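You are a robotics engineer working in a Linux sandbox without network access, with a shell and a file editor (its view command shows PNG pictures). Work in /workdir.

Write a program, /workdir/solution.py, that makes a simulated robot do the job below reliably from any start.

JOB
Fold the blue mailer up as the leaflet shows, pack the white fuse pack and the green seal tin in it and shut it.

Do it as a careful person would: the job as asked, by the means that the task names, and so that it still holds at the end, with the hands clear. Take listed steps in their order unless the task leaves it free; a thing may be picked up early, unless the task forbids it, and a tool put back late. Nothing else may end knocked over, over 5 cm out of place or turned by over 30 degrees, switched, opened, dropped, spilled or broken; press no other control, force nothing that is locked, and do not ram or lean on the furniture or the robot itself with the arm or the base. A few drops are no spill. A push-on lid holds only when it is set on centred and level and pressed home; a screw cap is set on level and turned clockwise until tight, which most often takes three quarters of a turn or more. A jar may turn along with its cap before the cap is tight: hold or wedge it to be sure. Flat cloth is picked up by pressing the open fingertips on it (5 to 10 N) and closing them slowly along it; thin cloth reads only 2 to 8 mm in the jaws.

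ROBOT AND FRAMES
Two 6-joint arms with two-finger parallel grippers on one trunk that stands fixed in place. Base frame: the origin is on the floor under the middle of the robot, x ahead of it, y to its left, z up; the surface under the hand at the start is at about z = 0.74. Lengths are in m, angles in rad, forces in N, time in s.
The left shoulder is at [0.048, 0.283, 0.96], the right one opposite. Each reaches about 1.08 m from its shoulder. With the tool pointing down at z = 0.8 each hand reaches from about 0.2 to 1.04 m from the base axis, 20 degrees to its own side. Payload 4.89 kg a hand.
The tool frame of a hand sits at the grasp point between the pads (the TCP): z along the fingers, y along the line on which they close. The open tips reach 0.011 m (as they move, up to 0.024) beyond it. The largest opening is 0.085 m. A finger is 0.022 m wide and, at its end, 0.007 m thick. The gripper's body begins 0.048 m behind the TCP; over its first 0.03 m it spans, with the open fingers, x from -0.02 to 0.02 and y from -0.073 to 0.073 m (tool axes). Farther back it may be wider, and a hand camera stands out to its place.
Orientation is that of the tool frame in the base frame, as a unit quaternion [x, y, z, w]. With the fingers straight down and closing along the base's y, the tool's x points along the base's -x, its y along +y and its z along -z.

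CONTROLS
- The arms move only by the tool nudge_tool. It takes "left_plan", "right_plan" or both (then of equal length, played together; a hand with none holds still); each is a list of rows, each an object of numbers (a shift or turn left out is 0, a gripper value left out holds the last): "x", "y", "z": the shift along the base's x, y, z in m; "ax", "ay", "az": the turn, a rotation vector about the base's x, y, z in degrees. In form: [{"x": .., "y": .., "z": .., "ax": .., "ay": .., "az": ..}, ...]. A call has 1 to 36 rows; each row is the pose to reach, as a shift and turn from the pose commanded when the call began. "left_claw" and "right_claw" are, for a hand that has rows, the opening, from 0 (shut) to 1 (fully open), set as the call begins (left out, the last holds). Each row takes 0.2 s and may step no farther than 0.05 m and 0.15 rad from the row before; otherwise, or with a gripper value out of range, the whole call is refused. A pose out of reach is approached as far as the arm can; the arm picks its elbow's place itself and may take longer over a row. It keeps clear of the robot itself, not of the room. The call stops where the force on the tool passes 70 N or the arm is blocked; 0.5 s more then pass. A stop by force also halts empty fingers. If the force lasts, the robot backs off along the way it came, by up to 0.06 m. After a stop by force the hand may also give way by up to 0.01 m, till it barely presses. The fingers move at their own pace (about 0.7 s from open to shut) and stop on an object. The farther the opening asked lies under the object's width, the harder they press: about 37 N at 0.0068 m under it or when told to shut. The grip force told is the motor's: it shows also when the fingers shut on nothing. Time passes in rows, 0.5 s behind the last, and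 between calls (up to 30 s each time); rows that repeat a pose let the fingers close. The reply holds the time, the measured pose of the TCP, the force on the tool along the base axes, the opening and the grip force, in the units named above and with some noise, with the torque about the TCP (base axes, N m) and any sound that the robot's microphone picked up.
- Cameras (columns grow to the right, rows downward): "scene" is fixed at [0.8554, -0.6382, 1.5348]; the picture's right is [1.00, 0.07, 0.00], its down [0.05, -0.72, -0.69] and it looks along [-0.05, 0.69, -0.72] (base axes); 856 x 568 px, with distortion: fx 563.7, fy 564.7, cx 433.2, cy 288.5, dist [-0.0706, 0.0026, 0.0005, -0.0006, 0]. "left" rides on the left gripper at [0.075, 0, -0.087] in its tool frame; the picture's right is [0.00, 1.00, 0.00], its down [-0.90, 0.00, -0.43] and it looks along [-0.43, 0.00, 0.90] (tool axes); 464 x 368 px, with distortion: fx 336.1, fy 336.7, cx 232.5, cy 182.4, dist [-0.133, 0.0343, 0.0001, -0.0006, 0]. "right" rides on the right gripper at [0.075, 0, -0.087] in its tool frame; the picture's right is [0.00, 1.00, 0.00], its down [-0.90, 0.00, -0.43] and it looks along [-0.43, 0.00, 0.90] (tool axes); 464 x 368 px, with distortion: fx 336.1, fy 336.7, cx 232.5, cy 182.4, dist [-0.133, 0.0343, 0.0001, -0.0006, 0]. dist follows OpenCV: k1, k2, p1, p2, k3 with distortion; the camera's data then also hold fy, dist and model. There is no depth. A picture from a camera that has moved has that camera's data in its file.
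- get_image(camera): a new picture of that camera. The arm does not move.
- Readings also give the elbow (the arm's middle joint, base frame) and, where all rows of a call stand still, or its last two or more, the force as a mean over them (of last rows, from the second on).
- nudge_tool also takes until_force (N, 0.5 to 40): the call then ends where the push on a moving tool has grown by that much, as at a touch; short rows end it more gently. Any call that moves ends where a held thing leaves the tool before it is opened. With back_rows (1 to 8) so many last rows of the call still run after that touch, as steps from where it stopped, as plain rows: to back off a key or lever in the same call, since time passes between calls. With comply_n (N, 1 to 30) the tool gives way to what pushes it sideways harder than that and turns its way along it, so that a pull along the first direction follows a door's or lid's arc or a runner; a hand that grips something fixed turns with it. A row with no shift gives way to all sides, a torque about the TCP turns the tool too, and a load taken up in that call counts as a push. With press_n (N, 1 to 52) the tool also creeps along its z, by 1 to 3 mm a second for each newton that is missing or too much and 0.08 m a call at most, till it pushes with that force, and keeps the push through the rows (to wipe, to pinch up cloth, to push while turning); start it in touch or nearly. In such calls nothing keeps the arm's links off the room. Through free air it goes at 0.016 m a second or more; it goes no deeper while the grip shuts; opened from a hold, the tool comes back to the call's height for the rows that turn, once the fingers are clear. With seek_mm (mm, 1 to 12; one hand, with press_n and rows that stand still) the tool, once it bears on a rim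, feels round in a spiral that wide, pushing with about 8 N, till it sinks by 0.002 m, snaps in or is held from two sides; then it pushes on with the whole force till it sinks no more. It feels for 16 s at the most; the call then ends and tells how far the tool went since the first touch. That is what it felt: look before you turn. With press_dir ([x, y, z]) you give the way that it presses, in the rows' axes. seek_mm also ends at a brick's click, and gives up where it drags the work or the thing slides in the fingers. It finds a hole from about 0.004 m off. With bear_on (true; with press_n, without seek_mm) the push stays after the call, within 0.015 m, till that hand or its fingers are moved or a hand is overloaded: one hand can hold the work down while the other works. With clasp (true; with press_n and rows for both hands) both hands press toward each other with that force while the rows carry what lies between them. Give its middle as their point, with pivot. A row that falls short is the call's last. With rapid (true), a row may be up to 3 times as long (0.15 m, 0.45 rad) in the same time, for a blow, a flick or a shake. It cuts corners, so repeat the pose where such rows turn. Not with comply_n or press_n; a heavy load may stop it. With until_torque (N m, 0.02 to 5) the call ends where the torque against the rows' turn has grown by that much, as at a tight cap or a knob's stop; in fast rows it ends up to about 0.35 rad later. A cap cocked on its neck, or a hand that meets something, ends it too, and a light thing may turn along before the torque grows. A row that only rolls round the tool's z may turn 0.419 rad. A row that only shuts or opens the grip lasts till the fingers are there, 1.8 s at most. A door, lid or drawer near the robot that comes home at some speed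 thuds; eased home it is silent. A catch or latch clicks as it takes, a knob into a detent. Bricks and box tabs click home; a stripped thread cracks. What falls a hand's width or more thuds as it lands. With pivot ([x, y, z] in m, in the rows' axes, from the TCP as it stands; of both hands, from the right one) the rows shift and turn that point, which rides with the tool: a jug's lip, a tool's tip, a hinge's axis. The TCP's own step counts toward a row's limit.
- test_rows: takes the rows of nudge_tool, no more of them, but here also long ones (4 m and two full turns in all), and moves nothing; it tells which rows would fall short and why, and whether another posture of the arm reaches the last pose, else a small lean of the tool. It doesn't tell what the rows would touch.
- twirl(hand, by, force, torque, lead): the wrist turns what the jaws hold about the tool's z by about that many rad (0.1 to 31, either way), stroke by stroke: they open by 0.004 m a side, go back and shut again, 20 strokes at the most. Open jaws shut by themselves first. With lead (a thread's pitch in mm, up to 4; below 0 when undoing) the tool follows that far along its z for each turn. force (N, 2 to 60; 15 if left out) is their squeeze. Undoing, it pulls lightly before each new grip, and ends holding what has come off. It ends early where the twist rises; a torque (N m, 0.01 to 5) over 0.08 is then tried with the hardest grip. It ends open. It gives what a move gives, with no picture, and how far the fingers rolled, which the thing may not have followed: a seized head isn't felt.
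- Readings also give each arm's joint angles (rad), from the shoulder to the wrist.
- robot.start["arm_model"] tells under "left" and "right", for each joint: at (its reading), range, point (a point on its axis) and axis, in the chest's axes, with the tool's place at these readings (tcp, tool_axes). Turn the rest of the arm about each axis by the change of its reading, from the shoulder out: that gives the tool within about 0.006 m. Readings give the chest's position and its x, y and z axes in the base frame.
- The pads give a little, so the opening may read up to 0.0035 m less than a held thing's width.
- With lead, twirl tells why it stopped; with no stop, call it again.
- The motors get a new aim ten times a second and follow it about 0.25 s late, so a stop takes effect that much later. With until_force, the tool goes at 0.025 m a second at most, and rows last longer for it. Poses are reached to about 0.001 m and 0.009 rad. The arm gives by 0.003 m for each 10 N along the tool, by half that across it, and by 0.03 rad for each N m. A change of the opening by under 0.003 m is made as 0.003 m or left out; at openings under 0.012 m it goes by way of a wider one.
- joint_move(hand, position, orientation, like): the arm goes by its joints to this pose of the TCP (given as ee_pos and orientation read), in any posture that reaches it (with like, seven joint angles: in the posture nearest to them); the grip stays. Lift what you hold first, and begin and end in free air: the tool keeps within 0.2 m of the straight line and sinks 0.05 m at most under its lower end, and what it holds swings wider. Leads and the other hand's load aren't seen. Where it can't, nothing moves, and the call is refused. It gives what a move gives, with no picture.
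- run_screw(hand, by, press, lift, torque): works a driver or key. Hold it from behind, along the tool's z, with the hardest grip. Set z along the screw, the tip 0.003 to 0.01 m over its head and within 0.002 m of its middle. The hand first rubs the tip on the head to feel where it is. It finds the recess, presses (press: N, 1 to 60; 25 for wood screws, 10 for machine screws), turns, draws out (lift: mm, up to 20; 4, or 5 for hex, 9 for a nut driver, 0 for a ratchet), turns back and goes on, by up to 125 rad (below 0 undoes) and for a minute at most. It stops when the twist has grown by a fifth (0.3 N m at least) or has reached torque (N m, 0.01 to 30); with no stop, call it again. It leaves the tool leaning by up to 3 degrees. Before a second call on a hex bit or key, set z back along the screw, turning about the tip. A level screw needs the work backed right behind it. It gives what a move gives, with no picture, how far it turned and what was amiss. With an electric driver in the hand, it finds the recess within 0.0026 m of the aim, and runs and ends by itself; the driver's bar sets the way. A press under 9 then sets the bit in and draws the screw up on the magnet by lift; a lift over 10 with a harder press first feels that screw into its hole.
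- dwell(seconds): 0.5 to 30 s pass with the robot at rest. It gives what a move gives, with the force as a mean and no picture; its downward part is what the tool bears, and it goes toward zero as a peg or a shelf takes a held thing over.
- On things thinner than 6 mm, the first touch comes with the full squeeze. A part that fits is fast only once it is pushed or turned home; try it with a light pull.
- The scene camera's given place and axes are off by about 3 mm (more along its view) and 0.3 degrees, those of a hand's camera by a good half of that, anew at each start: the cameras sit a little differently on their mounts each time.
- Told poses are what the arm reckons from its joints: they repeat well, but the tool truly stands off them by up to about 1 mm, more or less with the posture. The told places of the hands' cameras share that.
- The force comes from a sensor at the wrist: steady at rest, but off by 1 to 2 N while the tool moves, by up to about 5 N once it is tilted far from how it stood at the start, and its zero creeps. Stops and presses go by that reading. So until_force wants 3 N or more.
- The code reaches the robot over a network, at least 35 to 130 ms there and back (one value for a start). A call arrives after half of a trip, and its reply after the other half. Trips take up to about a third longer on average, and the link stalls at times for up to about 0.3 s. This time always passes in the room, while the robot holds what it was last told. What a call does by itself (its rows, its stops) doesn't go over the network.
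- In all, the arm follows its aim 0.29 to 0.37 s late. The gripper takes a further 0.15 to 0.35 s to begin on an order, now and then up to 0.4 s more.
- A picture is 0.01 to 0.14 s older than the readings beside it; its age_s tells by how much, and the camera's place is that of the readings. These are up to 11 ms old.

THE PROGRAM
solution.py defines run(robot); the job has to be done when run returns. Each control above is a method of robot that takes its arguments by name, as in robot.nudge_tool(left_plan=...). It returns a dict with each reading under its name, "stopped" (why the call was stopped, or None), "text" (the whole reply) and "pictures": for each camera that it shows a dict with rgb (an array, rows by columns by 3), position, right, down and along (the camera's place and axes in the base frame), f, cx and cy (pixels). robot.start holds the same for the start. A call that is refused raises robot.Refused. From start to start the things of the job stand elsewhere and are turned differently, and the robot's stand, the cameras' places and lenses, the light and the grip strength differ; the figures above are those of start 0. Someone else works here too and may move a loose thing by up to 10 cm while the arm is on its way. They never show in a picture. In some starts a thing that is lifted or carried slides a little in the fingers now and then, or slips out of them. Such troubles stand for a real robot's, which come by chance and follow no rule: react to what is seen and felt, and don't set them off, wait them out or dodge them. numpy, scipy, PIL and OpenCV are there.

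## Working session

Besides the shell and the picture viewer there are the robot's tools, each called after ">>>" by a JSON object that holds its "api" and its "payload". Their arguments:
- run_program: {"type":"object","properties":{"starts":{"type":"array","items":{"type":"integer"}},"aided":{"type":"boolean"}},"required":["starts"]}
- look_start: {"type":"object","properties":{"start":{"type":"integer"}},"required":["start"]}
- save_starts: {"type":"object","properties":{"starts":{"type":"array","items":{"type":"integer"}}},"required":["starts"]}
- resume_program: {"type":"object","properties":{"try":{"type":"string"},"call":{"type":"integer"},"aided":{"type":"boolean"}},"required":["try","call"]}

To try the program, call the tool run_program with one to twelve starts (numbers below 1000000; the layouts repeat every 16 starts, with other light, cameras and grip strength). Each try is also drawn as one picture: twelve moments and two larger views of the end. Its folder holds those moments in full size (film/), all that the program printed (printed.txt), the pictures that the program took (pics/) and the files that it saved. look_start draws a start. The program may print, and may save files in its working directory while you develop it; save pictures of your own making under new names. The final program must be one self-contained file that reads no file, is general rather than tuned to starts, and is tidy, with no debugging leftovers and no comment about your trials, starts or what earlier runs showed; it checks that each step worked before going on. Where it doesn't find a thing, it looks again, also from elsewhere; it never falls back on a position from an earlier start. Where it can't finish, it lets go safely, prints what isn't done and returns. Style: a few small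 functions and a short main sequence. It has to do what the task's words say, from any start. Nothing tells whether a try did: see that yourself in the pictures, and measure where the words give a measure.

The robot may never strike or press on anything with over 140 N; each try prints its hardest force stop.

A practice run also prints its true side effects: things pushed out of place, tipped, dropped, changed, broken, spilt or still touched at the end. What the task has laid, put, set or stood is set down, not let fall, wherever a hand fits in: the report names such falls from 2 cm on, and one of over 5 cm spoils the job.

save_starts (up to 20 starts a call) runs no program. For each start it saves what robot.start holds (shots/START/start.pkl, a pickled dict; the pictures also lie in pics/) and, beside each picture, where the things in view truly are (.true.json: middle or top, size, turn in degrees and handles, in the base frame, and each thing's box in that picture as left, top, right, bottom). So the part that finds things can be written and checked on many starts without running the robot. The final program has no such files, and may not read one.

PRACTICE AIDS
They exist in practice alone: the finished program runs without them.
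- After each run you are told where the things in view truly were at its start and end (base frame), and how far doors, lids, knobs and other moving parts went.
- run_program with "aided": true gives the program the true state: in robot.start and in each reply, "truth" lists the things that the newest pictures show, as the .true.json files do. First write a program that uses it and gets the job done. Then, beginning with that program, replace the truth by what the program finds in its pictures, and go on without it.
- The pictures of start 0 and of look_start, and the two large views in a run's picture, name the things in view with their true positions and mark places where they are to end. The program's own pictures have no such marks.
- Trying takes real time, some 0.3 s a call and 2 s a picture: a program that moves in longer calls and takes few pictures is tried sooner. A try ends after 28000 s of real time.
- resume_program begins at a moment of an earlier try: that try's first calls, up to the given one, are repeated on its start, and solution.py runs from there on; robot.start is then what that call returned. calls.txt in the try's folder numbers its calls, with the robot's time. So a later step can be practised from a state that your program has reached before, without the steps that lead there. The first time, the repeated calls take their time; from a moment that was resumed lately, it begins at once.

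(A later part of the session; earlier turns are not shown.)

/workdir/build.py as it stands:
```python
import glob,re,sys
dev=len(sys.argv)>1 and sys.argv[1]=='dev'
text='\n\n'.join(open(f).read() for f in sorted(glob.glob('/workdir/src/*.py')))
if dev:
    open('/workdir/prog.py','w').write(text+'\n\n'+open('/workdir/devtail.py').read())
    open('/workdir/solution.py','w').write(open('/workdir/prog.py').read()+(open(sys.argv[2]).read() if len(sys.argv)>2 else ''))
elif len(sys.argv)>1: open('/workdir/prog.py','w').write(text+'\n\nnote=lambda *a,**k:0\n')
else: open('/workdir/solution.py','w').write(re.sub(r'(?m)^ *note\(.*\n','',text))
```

```bash
cd /workdir && wc -l solution.py && python3 -c "import ast;ast.parse(open('solution.py').read())" && md5sum solution.py && cp solution.py /tmp/final_before.py && python3 build.py && md5sum solution.py && cat solution.py | sed -n 1,420p
```

```text
1202 solution.py
5e155ed8f0bc2860a58e1ab42cdaa926  solution.py
5e155ed8f0bc2860a58e1ab42cdaa926  solution.py
"""Fold the blue mailer, pack the fuse pack and the seal tin in it and shut it.

Lengths are in mm and angles in degrees. In the mailer's frame x points to its right side wall, y to its lid
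and z up from the table. The card springs back, so each crease is bent past its angle and held for a while.
"""
import re
from collections import namedtuple
from contextlib import contextmanager, suppress
from functools import partial

import cv2
import numpy as np
from scipy.spatial.transform import Rotation

TABLE_Z = 740.0
OPEN = 85.0
HANDS = ("left", "right")
SIDE = {"left": -1, "right": 1}
OTHER = {"left": "right", "right": "left"}
ARM_BASE = {"left": (60, 420), "right": (60, -420)}


class Trouble(Exception):
    """A motion did not work out; the step may be tried again."""


class Stuck(Exception):
    """The job cannot go on."""


# ---------------------------------------------------------------- poses

def vec(*values):
    return np.array(values, float)


def unit(v):
    return np.asarray(v, float) / np.linalg.norm(v)


def sin(angle):
    return np.sin(np.radians(angle))


def cos(angle):
    return np.cos(np.radians(angle))


def bearing(v):
    return np.degrees(np.arctan2(v[1], v[0]))


def wrap(angle, period=360):
    return (angle + period / 2) % period - period / 2


def turn(angle, axis=(0, 0, 1)):
    return Rotation.from_rotvec(vec(*axis) * np.radians(angle))


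def spun(xy, angle):
    return turn(angle).apply([*xy, 0])[:2]


def tool(z, camera):
    """Orientation with the fingers along z and the hand's camera on the side of `camera`."""
    z = unit(z)
    y = unit(np.cross(z, camera))
    return Rotation.from_matrix(np.c_[np.cross(y, z), y, z])


def from_front(lean, swing=0):
    return turn(swing) * tool([0, sin(lean), -cos(lean)], [0, -1, -1])


def from_side(hand, lean, swing=0):
    return turn(swing) * tool([-SIDE[hand] * sin(lean), 0, -cos(lean)], [0, -1, 0])


DOWN = from_front(0)


def fingers(rot, width):
    """From the TCP to the point between the fingertips, which depends on the opening."""
    return rot.apply([0, 0, np.sqrt(57.0 ** 2 - (width / 2 - 6.3) ** 2) - 32.5])


def at(tip, rot, width=0.0):
    """The TCP pose that puts the point between the fingertips at `tip`."""
    return vec(*tip) - fingers(rot, width), rot


def pressing(x, y, rot, z=3.0):
    """The pose that puts the lowest edge of the leaning fingertips at that height, by default on the card."""
    return at([x, y, z - rot.apply([11, 0, 0])[2]], rot)


def moved(pose, x=0, y=0, z=0):
    return pose[0] + [x, y, z], pose[1]


def backed(pose, by):
    return pose[0] - pose[1].apply([0, 0, by]), pose[1]


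def about(pose, point, angle):
    """The pose turned forward round a crease that runs along x through `point`."""
    spin = turn(angle, (1, 0, 0))
    return point + spin.apply(pose[0] - point), spin * pose[1]


def rest_pose(hand):
    """Clear of the mailer, with the camera on it."""
    return at([SIDE[hand] * 190, -105, 290], from_front(30, SIDE[hand] * 57))


# ---------------------------------------------------------------- the arms

class Arms:
    """Both hands, driven in a frame that lies on the table."""

    def __init__(self, robot):
        self.robot, self.reply = robot, robot.start
        self.aim = {hand: self.measured(hand) for hand in HANDS}
        self.clicks = 0
        self.set_frame(0, 0, 0)

    def set_frame(self, x, y, yaw):
        self.origin, self.axes = vec(x, y, TABLE_Z), turn(yaw)

    def measured(self, hand):
        return 1000 * vec(*self.reply[hand + "_ee_pos"]), Rotation.from_quat(self.reply[hand + "_orientation"])

    def local(self, pose):
        return self.axes.inv().apply(pose[0] - self.origin), self.axes.inv() * pose[1]

    def pose(self, hand):
        return self.local(self.aim[hand])

    def tip(self, hand):
        position, rot = self.pose(hand)
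        return position + fingers(rot, self.width(hand))

    def width(self, hand):
        return 1000 * self.reply[hand + "_grip_width"]

    def support(self, hand):
        """The upward force on the hand."""
        return self.reply[hand + "_contact_force"][2]

    def rows(self, paths, speed, spin):
        """Split paths of equal length into steps that the hands take together."""
        last, rows = self.aim, []
        for poses in zip(*paths.values()):
            goal = {h: (self.origin + self.axes.apply(p), self.axes * r) for h, (p, r) in zip(paths, poses)}
            ways = {h: (goal[h][0] - last[h][0], (goal[h][1] * last[h][1].inv()).as_rotvec()) for h in paths}
            seconds = max(max(np.linalg.norm(d) / speed, np.degrees(np.linalg.norm(w)) / spin) for d, w in ways.values())
            rows += [{h: (last[h][0] + k * d, Rotation.from_rotvec(k * w) * last[h][1]) for h, (d, w) in ways.items()}
                     for k in np.linspace(0, 1, int(5 * seconds) + 2)[1:]]
            last = goal
        return rows

    def play(self, rows, widths, options):
        """One call of the robot. Returns how many rows are done and why it stopped, if it did."""
        args = {hand + "_claw": float(np.clip(width / OPEN, 0, 1)) for hand, width in widths.items()}
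        for hand in rows[0]:
            position, rot = self.aim[hand]
            steps = [np.r_[(p - position) / 1000, (r * rot.inv()).as_rotvec(degrees=True)] for p, r in (row[hand] for row in rows)]
            args[hand + "_plan"] = [dict(zip(("x", "y", "z", "ax", "ay", "az"), step.tolist())) for step in steps]
        try:
            self.reply = self.robot.nudge_tool(**args, **options)
        except self.robot.Refused as refusal:
            raise Trouble(refusal)
        self.clicks += str(self.reply.get("heard")).count("click")
        stop = self.reply["stopped"] or next((key for key in self.reply if "out of reach" in key), None)
        if not stop:
            self.aim = self.aim | rows[-1]
            return len(rows), None
        self.aim = {hand: self.measured(hand) for hand in HANDS}
        row = re.search(r"row (\d+)", stop)
        return int(row.group(1)) - 1 if row else 0, stop

    def move(self, paths, speed=200, spin=40, widths=None, resumes=4, **options):
        """Follow a list of poses with each hand (mm/s, deg/s). Returns whether `until_force` ended it.

        The robot also stops when card that it took for held leaves the fingers; the move then goes on.
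        """
        count = max(map(len, paths.values()))
        rows = self.rows({hand: path + path[-1:] * (count - len(path)) for hand, path in paths.items()}, speed, spin)
        standing = self.aim
        while rows:
            done, stop = self.play(rows[:36], widths or {}, options)
            rows = rows[done:]
            if stop and "as much as was asked" in stop:
                return True
            if stop and ("left the tool" not in stop or resumes == 0):
                raise Trouble(stop)
            if stop:
                rows, resumes = [standing | row for row in rows], resumes - 1
                rows[:1] = self.rows({hand: [self.local(rows[0][hand])] for hand in HANDS}, speed, spin)
        return False

    def go(self, hand, *poses, width=None, **how):
        return self.move({hand: list(poses)}, widths=None if width is None else {hand: width}, **how)

    def shift(self, hand, x=0, y=0, z=0, **how):
        return self.go(hand, moved(self.pose(hand), x, y, z), **how)

    def grip(self, hand, width):
        self.go(hand, *[self.pose(hand)] * 4, width=width)

    def rest(self):
        self.move({hand: [rest_pose(hand)] for hand in HANDS}, widths=dict.fromkeys(HANDS, 0))

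    def wait(self, seconds):
        self.reply = self.robot.dwell(seconds=seconds)

    def press(self, poses, force):
        """Bring the fingers down to poses that touch something, and bear on it with that force."""
        self.move({hand: [moved(pose, z=6)] for hand, pose in poses.items()}, speed=100)
        free = {hand: self.support(hand) for hand in poses}
        self.move({hand: [moved(pose, z=-force / 4)] for hand, pose in poses.items()}, speed=20)
        for _ in range(4):
            missing = {hand: force - self.support(hand) + free[hand] for hand in poses}
            if max(map(abs, missing.values())) < 4:
                return
            self.move({hand: [moved(self.pose(hand), z=-np.clip(m / 3, -4, 4))] for hand, m in missing.items()}, speed=20)
        raise Trouble("the fingers found nothing to bear on")

    @contextmanager
    def trying(self):
        """Run motions; after trouble, free the hands so that the caller can look and try again."""
        try:
            yield
        except Trouble as trouble:
            print("Backing off:", trouble)
            self.let_go()

    def let_go(self):
        """Draw the hands out of whatever they touch and lift them, the one that holds the mailer down last."""
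        for hand in sorted(HANDS, key=self.support):
            with suppress(Trouble):
                if self.tip(hand)[2] < 260:
                    self.grip(hand, self.width(hand) + 10)
                    self.go(hand, backed(self.pose(hand), 70), speed=60)
            with suppress(Trouble):
                self.shift(hand, z=max(0, 270 - self.tip(hand)[2]), speed=100)


# ---------------------------------------------------------------- pictures

SHADE = 0.35


class View:
    """A hand's picture, without distortion and with the table made white. Points are in the base frame, z from the table.

    `mount` is how far the camera is off its told place: a shift and a turn in its own axes.
    """

    def __init__(self, picture, opening, mount):
        self.matrix = np.array([[picture["f"], 0, picture["cx"]], [0, picture["fy"], picture["cy"]], [0, 0, 1]])
        self.axes = np.array([picture["right"], picture["down"], picture["along"]])
        self.position = 1000 * vec(*picture["position"]) - [0, 0, TABLE_Z]
        self.mount = mount
        rgb = cv2.undistort(np.float32(picture["rgb"]), self.matrix, vec(*picture["dist"]))
        pale = rgb.min(2)
        self.rgb = rgb / np.median(rgb[pale >= np.percentile(pale, 90)], 0)
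        rows, columns = np.indices(pale.shape)
        down = (rows - picture["cy"]) / picture["fy"]
        beside = abs(columns - picture["cx"]) / picture["f"] - opening / 250
        self.past_fingers = (down < 0.07) | (beside < -0.1) | ((down < 0.28) & (beside > 0.16 + opening / 1200))
        self.tones = self.mailer_tones()

    def mailer_tones(self):
        """Two layers: whether a pixel is the mailer's blue, and whether it is as dark as an upright panel."""
        red, green, blue = np.moveaxis(self.rgb, 2, 0)
        card = np.clip((blue - red) / (blue + red + 0.1) / 0.15 - 0.5, 0, 1) * (green - red > 0.3 * (blue - red))
        card = cv2.morphologyEx(np.float32(card), cv2.MORPH_CLOSE, np.ones((3, 3)))
        return np.dstack([card, card * np.clip((0.75 - blue) / 0.2, 0, 1) * SHADE])

    def eye(self):
        return self.position + self.mount[:3] @ self.axes

    def project(self, points):
        seen = (points - self.eye()) @ (self.matrix @ cv2.Rodrigues(np.radians(self.mount[3:]))[0] @ self.axes).T
        return seen[..., :2] / np.maximum(seen[..., 2:], 1)

    def sample(self, image, points, outside=0.0):
        return cv2.remap(np.float32(image), np.float32(self.project(points)), None, cv2.INTER_LINEAR, borderValue=outside)


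def grid(xs, ys, height):
    return np.stack(np.broadcast_arrays(xs[:, None], ys[None, :], float(height)), -1)


def table_edge(view):
    """The x at which the floor gives way to the brighter table under this camera, or None."""
    xs, ys = np.arange(490, 740), view.position[1] + np.arange(-60, 140, 4) * np.sign(view.position[1])
    brightness = np.median(view.sample(view.rgb.min(2), grid(xs, ys, 0)), 1)
    rise = (brightness[6:] - brightness[:-6]) * (brightness[:-6] > 0)
    near = abs(np.arange(len(rise)) - rise.argmax()) < 6
    return np.average(xs[3:-3][near], weights=rise[near]) if rise.max() > 0.08 else None


def patch(view, mask, height, least, most):
    """The points (x, y) of the largest convex patch of `mask` at that height whose area is in range, or None."""
    xs, ys = np.arange(450, 1150), np.arange(-700, 700)
    plan = cv2.morphologyEx(np.uint8(view.sample(mask, grid(xs, ys, height)) > 0.5), cv2.MORPH_CLOSE, np.ones((7, 7)))
    hulls = [cv2.convexHull(c) for c in cv2.findContours(plan, cv2.RETR_EXTERNAL, cv2.CHAIN_APPROX_SIMPLE)[0]]
    hulls = [hull for hull in hulls if least < cv2.contourArea(hull) < most]
    if not hulls:
        return None
    return np.argwhere(cv2.fillConvexPoly(0 * plan, max(hulls, key=cv2.contourArea), 1)) + vec(xs[0], ys[0])


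def spot_tin(view, floor):
    """The tin's x and y, from its green, and a heading."""
    red, green, blue = np.moveaxis(cv2.blur(view.rgb, (3, 3)), 2, 0)
    points = patch(view, green - np.maximum(red, blue) > 0.05, floor + 15, 800, 5000)
    return None if points is None else vec(*points.mean(0), 0)


def spot_pack(view, floor):
    """The pack's x, y and heading, from the red band across one end and the print beside it."""
    red, green, blue = np.moveaxis(view.rgb, 2, 0)
    band = patch(view, red - np.maximum(green, blue) > 0.3 * red + 0.04, floor + 19, 200, 1000)
    if band is None:
        return None
    along, across = np.linalg.eigh(np.cov(band.T))[1].T
    paper = cv2.morphologyEx(view.rgb.min(2), cv2.MORPH_CLOSE, np.ones((9, 9)))
    ink = (paper - green).clip(0) * (paper > 0.45)

    def print_toward(way):
        label = grid(np.arange(14, 88), np.arange(-17, 18), floor + 19)
        label[..., :2] = band.mean(0) + label[..., :2] @ [way, across]
        return view.sample(ink, label).mean()

    along = max(along, -along, key=print_toward)
    return vec(*band.mean(0) + 44 * along, bearing(along))


# ---------------------------------------------------------------- finding the mailer

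def rectangle(x0, x1, y0, y1):
    return [(x0, y0), (x1, y0), (x1, y1), (x0, y1)]


def mailer_panels():
    """The flat blank: for each panel its parent, a point on their crease, the crease's axis and its outline."""
    tuck = [(-82, 236.7), (82, 236.7), (82, 274), (76, 286), (64, 292), (-64, 292), (-76, 286), (-82, 274)]
    ear = [(95, 62.7), (146, 63.5), (149, 67), (149, 103), (124, 117.5), (95, 119)]
    wing = [(87, 125), (100, 128), (110, 135), (128, 155), (140.5, 173), (140.5, 210), (87, 229)]
    panels = {"base": (None, (0, 0), (1, 0), rectangle(-98.3, 98.3, -59, 59)),
              "front wall": ("base", (0, -59), (-1, 0), rectangle(-95, 95, -121.5, -59)),
              "back wall": ("base", (0, 59), (1, 0), rectangle(-95, 95, 59, 122)),
              "lid": ("back wall", (0, 122), (1, 0), rectangle(-87, 87, 122, 236.7)),
              "tuck flap": ("lid", (0, 236.7), (1, 0), tuck)}
    for side, g in SIDE.items():
        for name, parent, outline in (("front ear", "front wall", np.multiply(ear, (1, -1))),
                                      ("back ear", "back wall", ear),
                                      ("outer wall", "base", rectangle(98.3, 161.3, -59.5, 59.5)),
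                                      ("wall top", side + " outer wall", rectangle(161.3, 168.2, -55.5, 55.5)),
                                      ("inner wall", side + " wall top", rectangle(168.2, 228.5, -54, 54)),
                                      ("lid wing", "lid", wing)):
            panels[f"{side} {name}"] = parent, (g * outline[0][0], 0), (0, -g), np.multiply(outline, (g, 1))
    return {name: (parent, vec(*point, 0), vec(*axis, 0), np.pad(np.float64(outline), ((0, 0), (0, 1))))
            for name, (parent, point, axis, outline) in panels.items()}


def cut_edges(name):
    """The sides of that panel that are no crease, as pairs of corner numbers."""
    outline = PANELS[name][3]
    creases = [(point, axis) for other, (parent, point, axis, _) in PANELS.items() if name in (other, parent)]
    sides = [(k - 1, k) for k in range(len(outline))]
    return [side for side in sides if all(abs(np.cross(outline[side, :] - point, axis)).max() > 1 for point, axis in creases)]


PANELS = mailer_panels()
CUT_EDGES = {name: cut_edges(name) for name in PANELS}
POSE = ["x", "y", "yaw"]


def faces(state):
    """Corners, normal and cut edges of every panel, lowest first. `state` holds the pose and each panel's angle."""
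    frames = {None: (turn(state["yaw"]).as_matrix(), vec(state["x"], state["y"], 1.5))}
    placed = []
    for name, (parent, point, axis, outline) in PANELS.items():
        above, origin = frames[parent]
        axes = above @ cv2.Rodrigues(axis * np.radians(state[name]))[0]
        frames[name] = axes, origin + (above - axes) @ point
        placed.append((frames[name][1] + outline @ axes.T, axes[:, 2], CUT_EDGES[name]))
    return sorted(placed, key=lambda face: face[0][:, 2].mean())


def drawn_tones(view, placed):
    picture = np.zeros((*view.rgb.shape[:2], 2), np.uint8)
    for corners, normal, edges in placed:
        normal = normal * np.sign((view.eye() - corners[0]) @ normal)
        near, far = np.int32(16 * np.clip(view.project(corners + [[1.5 * normal], [-1.5 * normal]]), -2000, 2000))
        cv2.fillPoly(picture, [np.array([near[i], near[k], far[k], far[i]]) for i, k in edges], (0, 0), cv2.LINE_AA, 4)
        cv2.fillPoly(picture, [near], (250, 250 * SHADE * np.clip(1.3 - 1.5 * normal[2], 0, 1)), cv2.LINE_AA, 4)
    return np.float32(picture) / 250


def misfit(views, state, blur):
    """The blurred difference between the mailer as drawn from `state` and as seen."""
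    placed = faces(state)
    layers = ((drawn_tones(view, placed) - view.tones) * view.past_fingers[..., None] for view in views)
    layers = (cv2.resize(layer, None, fx=1 / blur, fy=1 / blur, interpolation=cv2.INTER_AREA) for layer in layers)
    return np.concatenate([cv2.GaussianBlur(layer, (0, 0), 1.0).ravel() for layer in layers])


def agreement(views, state):
    """The share of the drawn mailer that is blue in the pictures, in the view that agrees least."""
    drawn = [drawn_tones(view, faces(state))[..., 0] * view.past_fingers for view in views]
    shares = [(layer * view.tones[..., 0]).sum() / layer.sum() for view, layer in zip(views, drawn) if layer.sum() > 3000]
    return min(shares, default=0)
```

```bash
cd /workdir && sed -n 420,820p solution.py
```

```text
def descent(residual, count, prior=0.0, damping=0.3):
    """One Gauss-Newton step on `residual`, a function of so many changes; `prior` is the slope of a further cost."""
    slopes = np.array([(residual(step) - residual(-step)) / 2 for step in np.eye(count)])
    return np.clip(-np.linalg.solve(slopes @ slopes.T + damping * np.eye(count), slopes @ residual(np.zeros(count)) + prior), -5, 5)


def changed(state, names, steps):
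    return state | {name: state[name] + step * {"x": 0.5, "y": 0.5, "yaw": 0.25}.get(name, 1) for name, step in zip(names, steps)}


def refined(views, state, names, blurs):
    """The state with the named values fitted to the views, from coarse to fine."""
    for blur in blurs:
        step = descent(lambda steps: misfit(views, changed(state, names, blur * steps), blur), len(names))
        state = changed(state, names, blur * step)
    return state


def places(views, state, sweep):
    """For each turn of up to `sweep`, the state moved to where on the table its panels cover most blue."""
    spots = grid(np.arange(560, 1000, 15), np.arange(-300, 301, 15), 0).reshape(-1, 3)
    blue = [np.where(view.past_fingers, view.tones[..., 0], 0.9) for view in views]
    for yaw in state["yaw"] + np.arange(-sweep, sweep + 1, 10):
        points = np.concatenate([0.8 * corners + 0.2 * corners.mean(0) for corners, *_ in faces(state | dict(x=0, y=0, yaw=yaw))])
        cover = sum(view.sample(layer, spots[:, None] + points, 0.7).mean(1) for view, layer in zip(views, blue))
        yield state | dict(zip(POSE, (*spots[cover.argmax(), :2], yaw)))


def fitted(views, state, expected):
    """The state that explains the views best, after a step that was to give the `expected` angles."""
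    def cost(guess):
        return np.square(misfit(views, guess, 4)).sum() + sum(abs(guess[name] - expected[name]) for name in expected) / 10

    shapes = [state | {name: state[name] + k * (angle - state[name]) for name, angle in expected.items()}
              for k in ((0, 0.5, 1) if expected else (0,))]
    sweep = 180 if state["back wall"] < 45 else 40
    guesses = shapes + sorted((guess for shape in shapes for guess in places(views, shape, sweep)), key=cost)[:3]
    state = min((refined(views, guess, POSE, (8, 8, 8)) for guess in guesses), key=cost)
    for name in 2 * list(expected):
        state = min([state] + [state | {name: angle} for angle in range(0, 121, 15)], key=cost)
    return refined(views, state, [*POSE, *expected], (8, 4, 4, 2, 2, 2))


def calibrated(views, state, mounts):
    """Adjust both cameras' mounts so that all the views agree on the flat blank, and return its state."""
    spread = vec(1.7, 1.7, 2.5, 0.17, 0.17, 0.17)

    def residual(steps):
        mounts[:] = before + steps[3:].reshape(2, 6) * spread
        return misfit(views, changed(state, POSE, 2 * steps), blur)

    for blur in (4, 2, 2, 2):
        before, stiffness = mounts.copy(), np.r_[0.001, 0.001, 0.001, [2.0] * 12]
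        step = descent(residual, 15, stiffness * np.r_[0, 0, 0, (before / spread).ravel()], stiffness)
        mounts[:], state = before + step[3:].reshape(2, 6) * spread, changed(state, POSE, 2 * step)
    return state


# ---------------------------------------------------------------- what is where

Thing = namedtuple("Thing", "name width spot parking place")
PACK = Thing("fuse pack", 45, spot_pack, parking=130, place=(-28, 1.5))
TIN = Thing("seal tin", 54, spot_tin, parking=250, place=(24, -2))
SURVEYS = (330, 260, 400)


class Scene:
    """The table's edge, the mailer and the two things as the hands' cameras last showed them."""

    def __init__(self, arms):
        self.arms = arms
        self.mounts = np.zeros((2, 6))
        self.edge = None
        self.mailer = dict.fromkeys(PANELS, 0) | dict(x=735, y=0, yaw=-90)
        self.things = {}

    def view(self, hand):
        picture = self.arms.robot.get_image(camera=hand)["pictures"][hand]
        return View(picture, self.arms.width(hand), self.mounts[HANDS.index(hand)])

    def spot(self, thing, view, floor=0):
        place = thing.spot(view, floor)
        if place is not None:
            self.things[thing] = place
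        return place is not None

    def survey(self, aside):
        """Look over the whole table from so far to either side, first along its edge and then farther in."""
        views = []
        self.arms.set_frame(0, 0, 0)
        for x, lean in ((665, -15), (795, 0)):
            poses = {hand: [at([x, -SIDE[hand] * aside, 350], from_front(lean, -90))] for hand in HANDS}
            self.arms.move(poses, widths=dict.fromkeys(HANDS, OPEN))
            views += map(self.view, HANDS)
        for view in views:
            self.spot(PACK, view)
            self.spot(TIN, view)
        return views

    def overlook(self, x, y):
        """Both hands' views from either side of that spot."""
        self.arms.set_frame(np.clip(x, 600, 800), np.clip(y, -60, 60), -90)
        self.arms.rest()
        return [self.view(hand) for hand in HANDS]

    def first_look(self):
        for aside in SURVEYS:
            views = self.survey(aside) + self.overlook(735, 0)
            edges = [edge for edge in map(table_edge, views[:2]) if edge is not None]
            self.mounts[:] = 0
            self.mailer = calibrated(views, fitted(views, self.mailer, {}), self.mounts)
            if edges and np.ptp(edges) < 8 and len(self.things) == 2 and agreement(views, self.mailer) > 0.9:
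                self.edge = np.mean(edges)
                return
        raise Stuck("the table's edge, the flat mailer and the two things were not all seen")

    def locate(self, expected=(), near=None):
        """Measure the mailer anew and make its frame that of the arms."""
        near = self.from_mailer(0, 0) if near is None else near
        for aside in (None, *SURVEYS):
            views = self.survey(aside) + self.overlook(735, 0) if aside else self.overlook(*near)
            state = fitted(views, self.mailer, dict(expected))
            if agreement(views, state) > 0.65:
                self.mailer = state
                return self.use_mailer_frame()
        raise Stuck("the mailer is not to be seen")

    def find(self, thing, hand, floor=0):
        """Look for the thing from where that hand is, and else all over the table. Returns whether the hand saw it."""
        if self.spot(thing, self.view(hand), floor):
            return True
        self.things.pop(thing, None)
        self.arms.let_go()
        for aside in SURVEYS:
            self.survey(aside)
            if thing in self.things:
                return False
        raise Stuck(f"the {thing.name} is not to be seen")

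    def use_mailer_frame(self):
        self.arms.set_frame(*(self.mailer[name] for name in POSE))

    def from_mailer(self, x, y):
        return vec(self.mailer["x"], self.mailer["y"]) + spun((x, y), self.mailer["yaw"])

    def in_mailer(self, thing):
        """The thing's x, y and heading in the mailer's frame."""
        place, yaw = self.things[thing], self.mailer["yaw"]
        return *spun(place[:2] - self.from_mailer(0, 0), -yaw), place[2] - yaw


# ---------------------------------------------------------------- moving the things

GRIP_HEIGHT = 4.5
LOW, OVER_WALL = GRIP_HEIGHT + 11, GRIP_HEIGHT + 81
BOX_FLOOR = 3.0
HOLDING = from_front(10)


def holds(arms, hand, thing):
    return abs(arms.width(hand) - thing.width) < 5 and arms.reply[hand + "_finger_force"] > 10


def carry(arms, hand, thing, *poses, speed=120, **options):
    touched = arms.go(hand, *poses, speed=speed, resumes=0, **options)
    if not holds(arms, hand, thing):
        raise Trouble(f"the {thing.name} is not in the jaws")
    return touched


def close_on(arms, hand, thing, pose):
    """Lower the open jaws round the thing, grip it and lift it just clear."""
    if arms.go(hand, pose, speed=25, until_force=10):
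        raise Trouble(f"the fingers came down on something at the {thing.name}")
    arms.grip(hand, 0)
    carry(arms, hand, thing, moved(pose, z=LOW - GRIP_HEIGHT), speed=50)


def lower(arms, hand, thing, floor):
    """Take the thing straight down until it stands on the floor or on whatever comes first."""
    pose, height = moved(arms.pose(hand), z=floor + GRIP_HEIGHT - arms.tip(hand)[2]), np.inf
    while carry(arms, hand, thing, pose, speed=25, until_force=3) and arms.tip(hand)[2] < height - 3:
        height = arms.tip(hand)[2]


def release(arms, hand, thing, room, height):
    arms.grip(hand, thing.width + room)
    arms.shift(hand, z=24, speed=60)
    arms.shift(hand, z=height - arms.tip(hand)[2])


@contextmanager
def handling(scene, thing):
    """Run motions with the thing; after trouble, set it down if it is still held and look where it is."""
    arms = scene.arms
    try:
        yield
    except Trouble as trouble:
        print("Backing off:", trouble)
        hand = min(HANDS, key=lambda h: (not holds(arms, h, thing), arms.tip(h)[2]))
        with suppress(Trouble):
            if holds(arms, hand, thing):
                lower(arms, hand, thing, 0)
        with arms.trying():
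            release(arms, hand, thing, 8, 250)
            arms.go(hand, at(arms.tip(hand), arms.axes.inv() * from_front(0, -90)), width=0)
        scene.find(thing, hand)


def take(scene, thing):
    """Pick the thing up from the table, once a look shows it right under the open hand. Returns that hand."""
    arms, height = scene.arms, 110
    for _ in range(8):
        x, y, heading = scene.things[thing]
        hand = "left" if y > 0 else "right"
        outward = bearing(vec(x, y) - ARM_BASE[hand])
        rot = turn(wrap(heading - outward, 180) + outward - 90) * HOLDING
        arms.set_frame(0, 0, 0)
        arms.go(hand, at([x, y, height], rot, thing.width), width=thing.width + 30)
        off = np.linalg.norm(scene.things[thing][:2] - (x, y)) if scene.find(thing, hand) else np.inf
        if height == 50 and off < 3 and abs(wrap(scene.things[thing][2] - heading, 180)) < 5:
            close_on(arms, hand, thing, at([*scene.things[thing][:2], GRIP_HEIGHT], rot, thing.width))
            return hand
        height = 50 if off < 30 else 110
    raise Trouble(f"the {thing.name} is not where the hand expects it")


def park(scene, thing):
    """Move the thing aside, if it lies where the blank will sweep or the hands will work."""
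    arms = scene.arms
    for _ in range(5):
        side = np.sign(scene.things[thing][1])
        aside = max(400, side * scene.from_mailer(*BLANK_MIDDLE)[1] + 330)
        if side * scene.things[thing][1] > aside - 30:
            return
        with handling(scene, thing):
            hand = take(scene, thing)
            arms.set_frame(scene.edge + thing.parking, side * aside, -90)
            carry(arms, hand, thing, at([0, 0, LOW], HOLDING, thing.width))
            lower(arms, hand, thing, 0)
            release(arms, hand, thing, 26, 110)
            scene.find(thing, hand)
    raise Stuck(f"the {thing.name} is still in the way")


def is_inside(scene, thing):
    x, y, _ = scene.in_mailer(thing)
    return abs(x) < 80 and abs(y) < 45


def lies_well(scene, thing):
    """Whether the thing leaves room for the tuck flap, the wings and the other thing."""
    x, y, heading = scene.in_mailer(thing)
    if thing is TIN:
        return abs(x) < 54 and -22 < y < 33
    return -60 < x < -15 and y - 22.5 * abs(cos(heading)) > -3 and y < 11 and abs(cos(heading)) < 0.15


def bring(scene, thing):
    """Fetch the thing from the table, low as far as the mailer and then over its side wall. Returns the hand."""
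    arms, hand = scene.arms, take(scene, thing)
    scene.use_mailer_frame()
    (x, y, _), g = arms.tip(hand), np.sign(arms.tip(hand)[0])
    way = [(g * 255, min(y, 60), LOW), (g * 185, -12, LOW), (g * 160, -12, OVER_WALL), (*thing.place, OVER_WALL)]
    way = [at(point, HOLDING, thing.width) for point in way]
    carry(arms, hand, thing, moved(arms.pose(hand), x=g * max(0, 255 - g * x)), *way[:2])
    carry(arms, hand, thing, *way[2:])
    lower(arms, hand, thing, BOX_FLOOR)
    if arms.tip(hand)[2] > 30:
        carry(arms, hand, thing, *way[::-1])
        raise Trouble(f"the {thing.name} came down on something")
    release(arms, hand, thing, 6, 250)
    return hand


def slide(scene, hand, thing, goal, rot, floor):
    """Bear on the thing's top and slide it to `goal`, away from a wall that leaves no room for the jaws."""
    arms, start = scene.arms, vec(*scene.in_mailer(thing)[:2])
    touch = start + 13 * unit(goal - start)
    scene.use_mailer_frame()
    arms.rest()
    arms.go(hand, pressing(touch[0], -10, rot, 130), pressing(*touch, rot, 50))
    arms.press({hand: pressing(*touch, rot, floor + 19)}, 8)
    arms.shift(hand, *(goal - start), speed=30)
    arms.shift(hand, z=230)


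def reseat(scene, hand, thing):
    """Grip the thing where it lies in the mailer and shift it to its place."""
    arms, (x, y, heading) = scene.arms, scene.in_mailer(thing)
    rot = turn(wrap(heading - 90, 180)) * HOLDING
    scene.use_mailer_frame()
    arms.rest()
    arms.go(hand, at([x, -10, 130], rot, thing.width), at([x, y, 80], rot, thing.width), width=thing.width + 12)
    close_on(arms, hand, thing, at([x, y, BOX_FLOOR + GRIP_HEIGHT], rot, thing.width))
    carry(arms, hand, thing, at([*thing.place, BOX_FLOOR + LOW], HOLDING, thing.width), speed=30)
    lower(arms, hand, thing, BOX_FLOOR)
    release(arms, hand, thing, 6, 250)


def look_inside(scene, hand, thing):
    scene.arms.go(hand, at([0, 10, 255], DOWN), width=0)
    scene.find(thing, hand, BOX_FLOOR)


def advance(scene, thing):
    """Move the thing from where it lies toward its place in the mailer, and look where it has come to lie."""
    x, y, _ = scene.in_mailer(thing)
    hand = "left" if x < 0 else "right"
    if abs(x) > 175 or abs(y) > 130:
        hand = bring(scene, thing)
    elif not is_inside(scene, thing):
        slide(scene, hand, thing, vec(SIDE[hand] * 220, y), DOWN, 0)
        return scene.find(thing, hand)
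    elif thing is TIN:
        slide(scene, hand, thing, vec(*thing.place), HOLDING, BOX_FLOOR)
    elif abs(x) < 42:
        reseat(scene, hand, thing)
    look_inside(scene, hand, thing)


def stow(scene, thing):
    for _ in range(6):
        with handling(scene, thing):
            advance(scene, thing)
        scene.locate()
        if lies_well(scene, thing):
            return
    if not is_inside(scene, thing):
        raise Stuck(f"the {thing.name} is not in the mailer")


def slide_pack(scene):
    """Push the pack toward the left wall, where the jaws could not have put it, to make room for the tin."""
    arms = scene.arms
    for _ in range(2):
        x, y, _ = scene.in_mailer(PACK)
        if x < -44:
            return
        with arms.trying():
            scene.use_mailer_frame()
            arms.go("left", at([x + 46, -10, 130], HOLDING), at([x + 46, y, 34], HOLDING), width=0)
            arms.go("left", at([x + 46, y, 9], HOLDING), speed=60)
            arms.go("left", at([-16, y, 9], HOLDING), speed=30)
            arms.go("left", at([-6, y, 12], HOLDING), at([-6, -5, 250], HOLDING))
            look_inside(scene, "left", PACK)
        arms.rest()


# ---------------------------------------------------------------- placing the blank

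EDGE_Y = -28.0
BLANK_MIDDLE = (0, 55)


def drag(arms, centre, span, shift, angle, force):
    """Press on the card either side of `centre` and move the two fingers as one."""
    def poses(k, z):
        result = {}
        for hand in HANDS:
            xy = centre + k * shift + spun([0, -SIDE[hand] * span], (k - 0.5) * angle)
            result[hand] = pressing(*xy, from_front(12, bearing(xy - ARM_BASE[hand]) - 90), z)
        return result

    arms.set_frame(0, 0, 0)
    arms.move({hand: [poses(0, 130)[hand], poses(0, 30)[hand]] for hand in HANDS}, widths=dict.fromkeys(HANDS, 0))
    arms.press(poses(0, 3), force)
    depth = {hand: arms.pose(hand)[0][2] - poses(0, 0)[hand][0][2] for hand in HANDS}
    stages = np.linspace(0, 1, int(abs(angle) / 10) + 2)
    arms.move({hand: [poses(k, depth[hand])[hand] for k in stages] for hand in HANDS}, speed=50)
    arms.move({hand: [poses(1, 8)[hand]] for hand in HANDS}, speed=40)
    arms.move({hand: [poses(1, 130)[hand]] for hand in HANDS})


def drag_points(state):
    """The point between the two dragging fingers, in the mailer's frame, and how far they are from it."""
    if state["back wall"] < 30:
        return BLANK_MIDDLE, 100
    left, right = (35 if state[side + " outer wall"] > 30 else 170 for side in HANDS)
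    return ((right - left) / 2, 0), (right + left) / 2


def place_mailer(scene, slack):
    """Drag the mailer until its front wall faces the robot and overhangs the table, so that a finger gets under it."""
    middle, span = drag_points(scene.mailer)
    for _ in range(20):
        angle = wrap(-90 - scene.mailer["yaw"])
        off = max(abs(scene.from_mailer(x, EDGE_Y)[0] - scene.edge) for x in (-210, 210))
        if abs(angle) < 10 and off < slack and abs(scene.mailer["y"]) < 4 * slack:
            return scene.use_mailer_frame()
        centre, goal, force = scene.from_mailer(*middle), vec(scene.edge - EDGE_Y, 0) + spun(middle, -90), 16
        if abs(angle) > 12 and middle == BLANK_MIDDLE:
            # A blank that lies askew is first taken to where it has room, and turned there under a light touch.
            goal, force = vec(scene.edge + 170, 0), 8
            angle *= np.linalg.norm(goal - centre) < 30
        with scene.arms.trying():
            # The card lags behind the fingers, so they go farther than it has to.
            drag(scene.arms, centre, span, (goal - centre) / 0.92, np.clip(angle / 0.6, -100, 100), force)
        scene.locate(near=goal - spun(middle, -90))
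    raise Stuck("the mailer did not come to lie along the table's edge")
```

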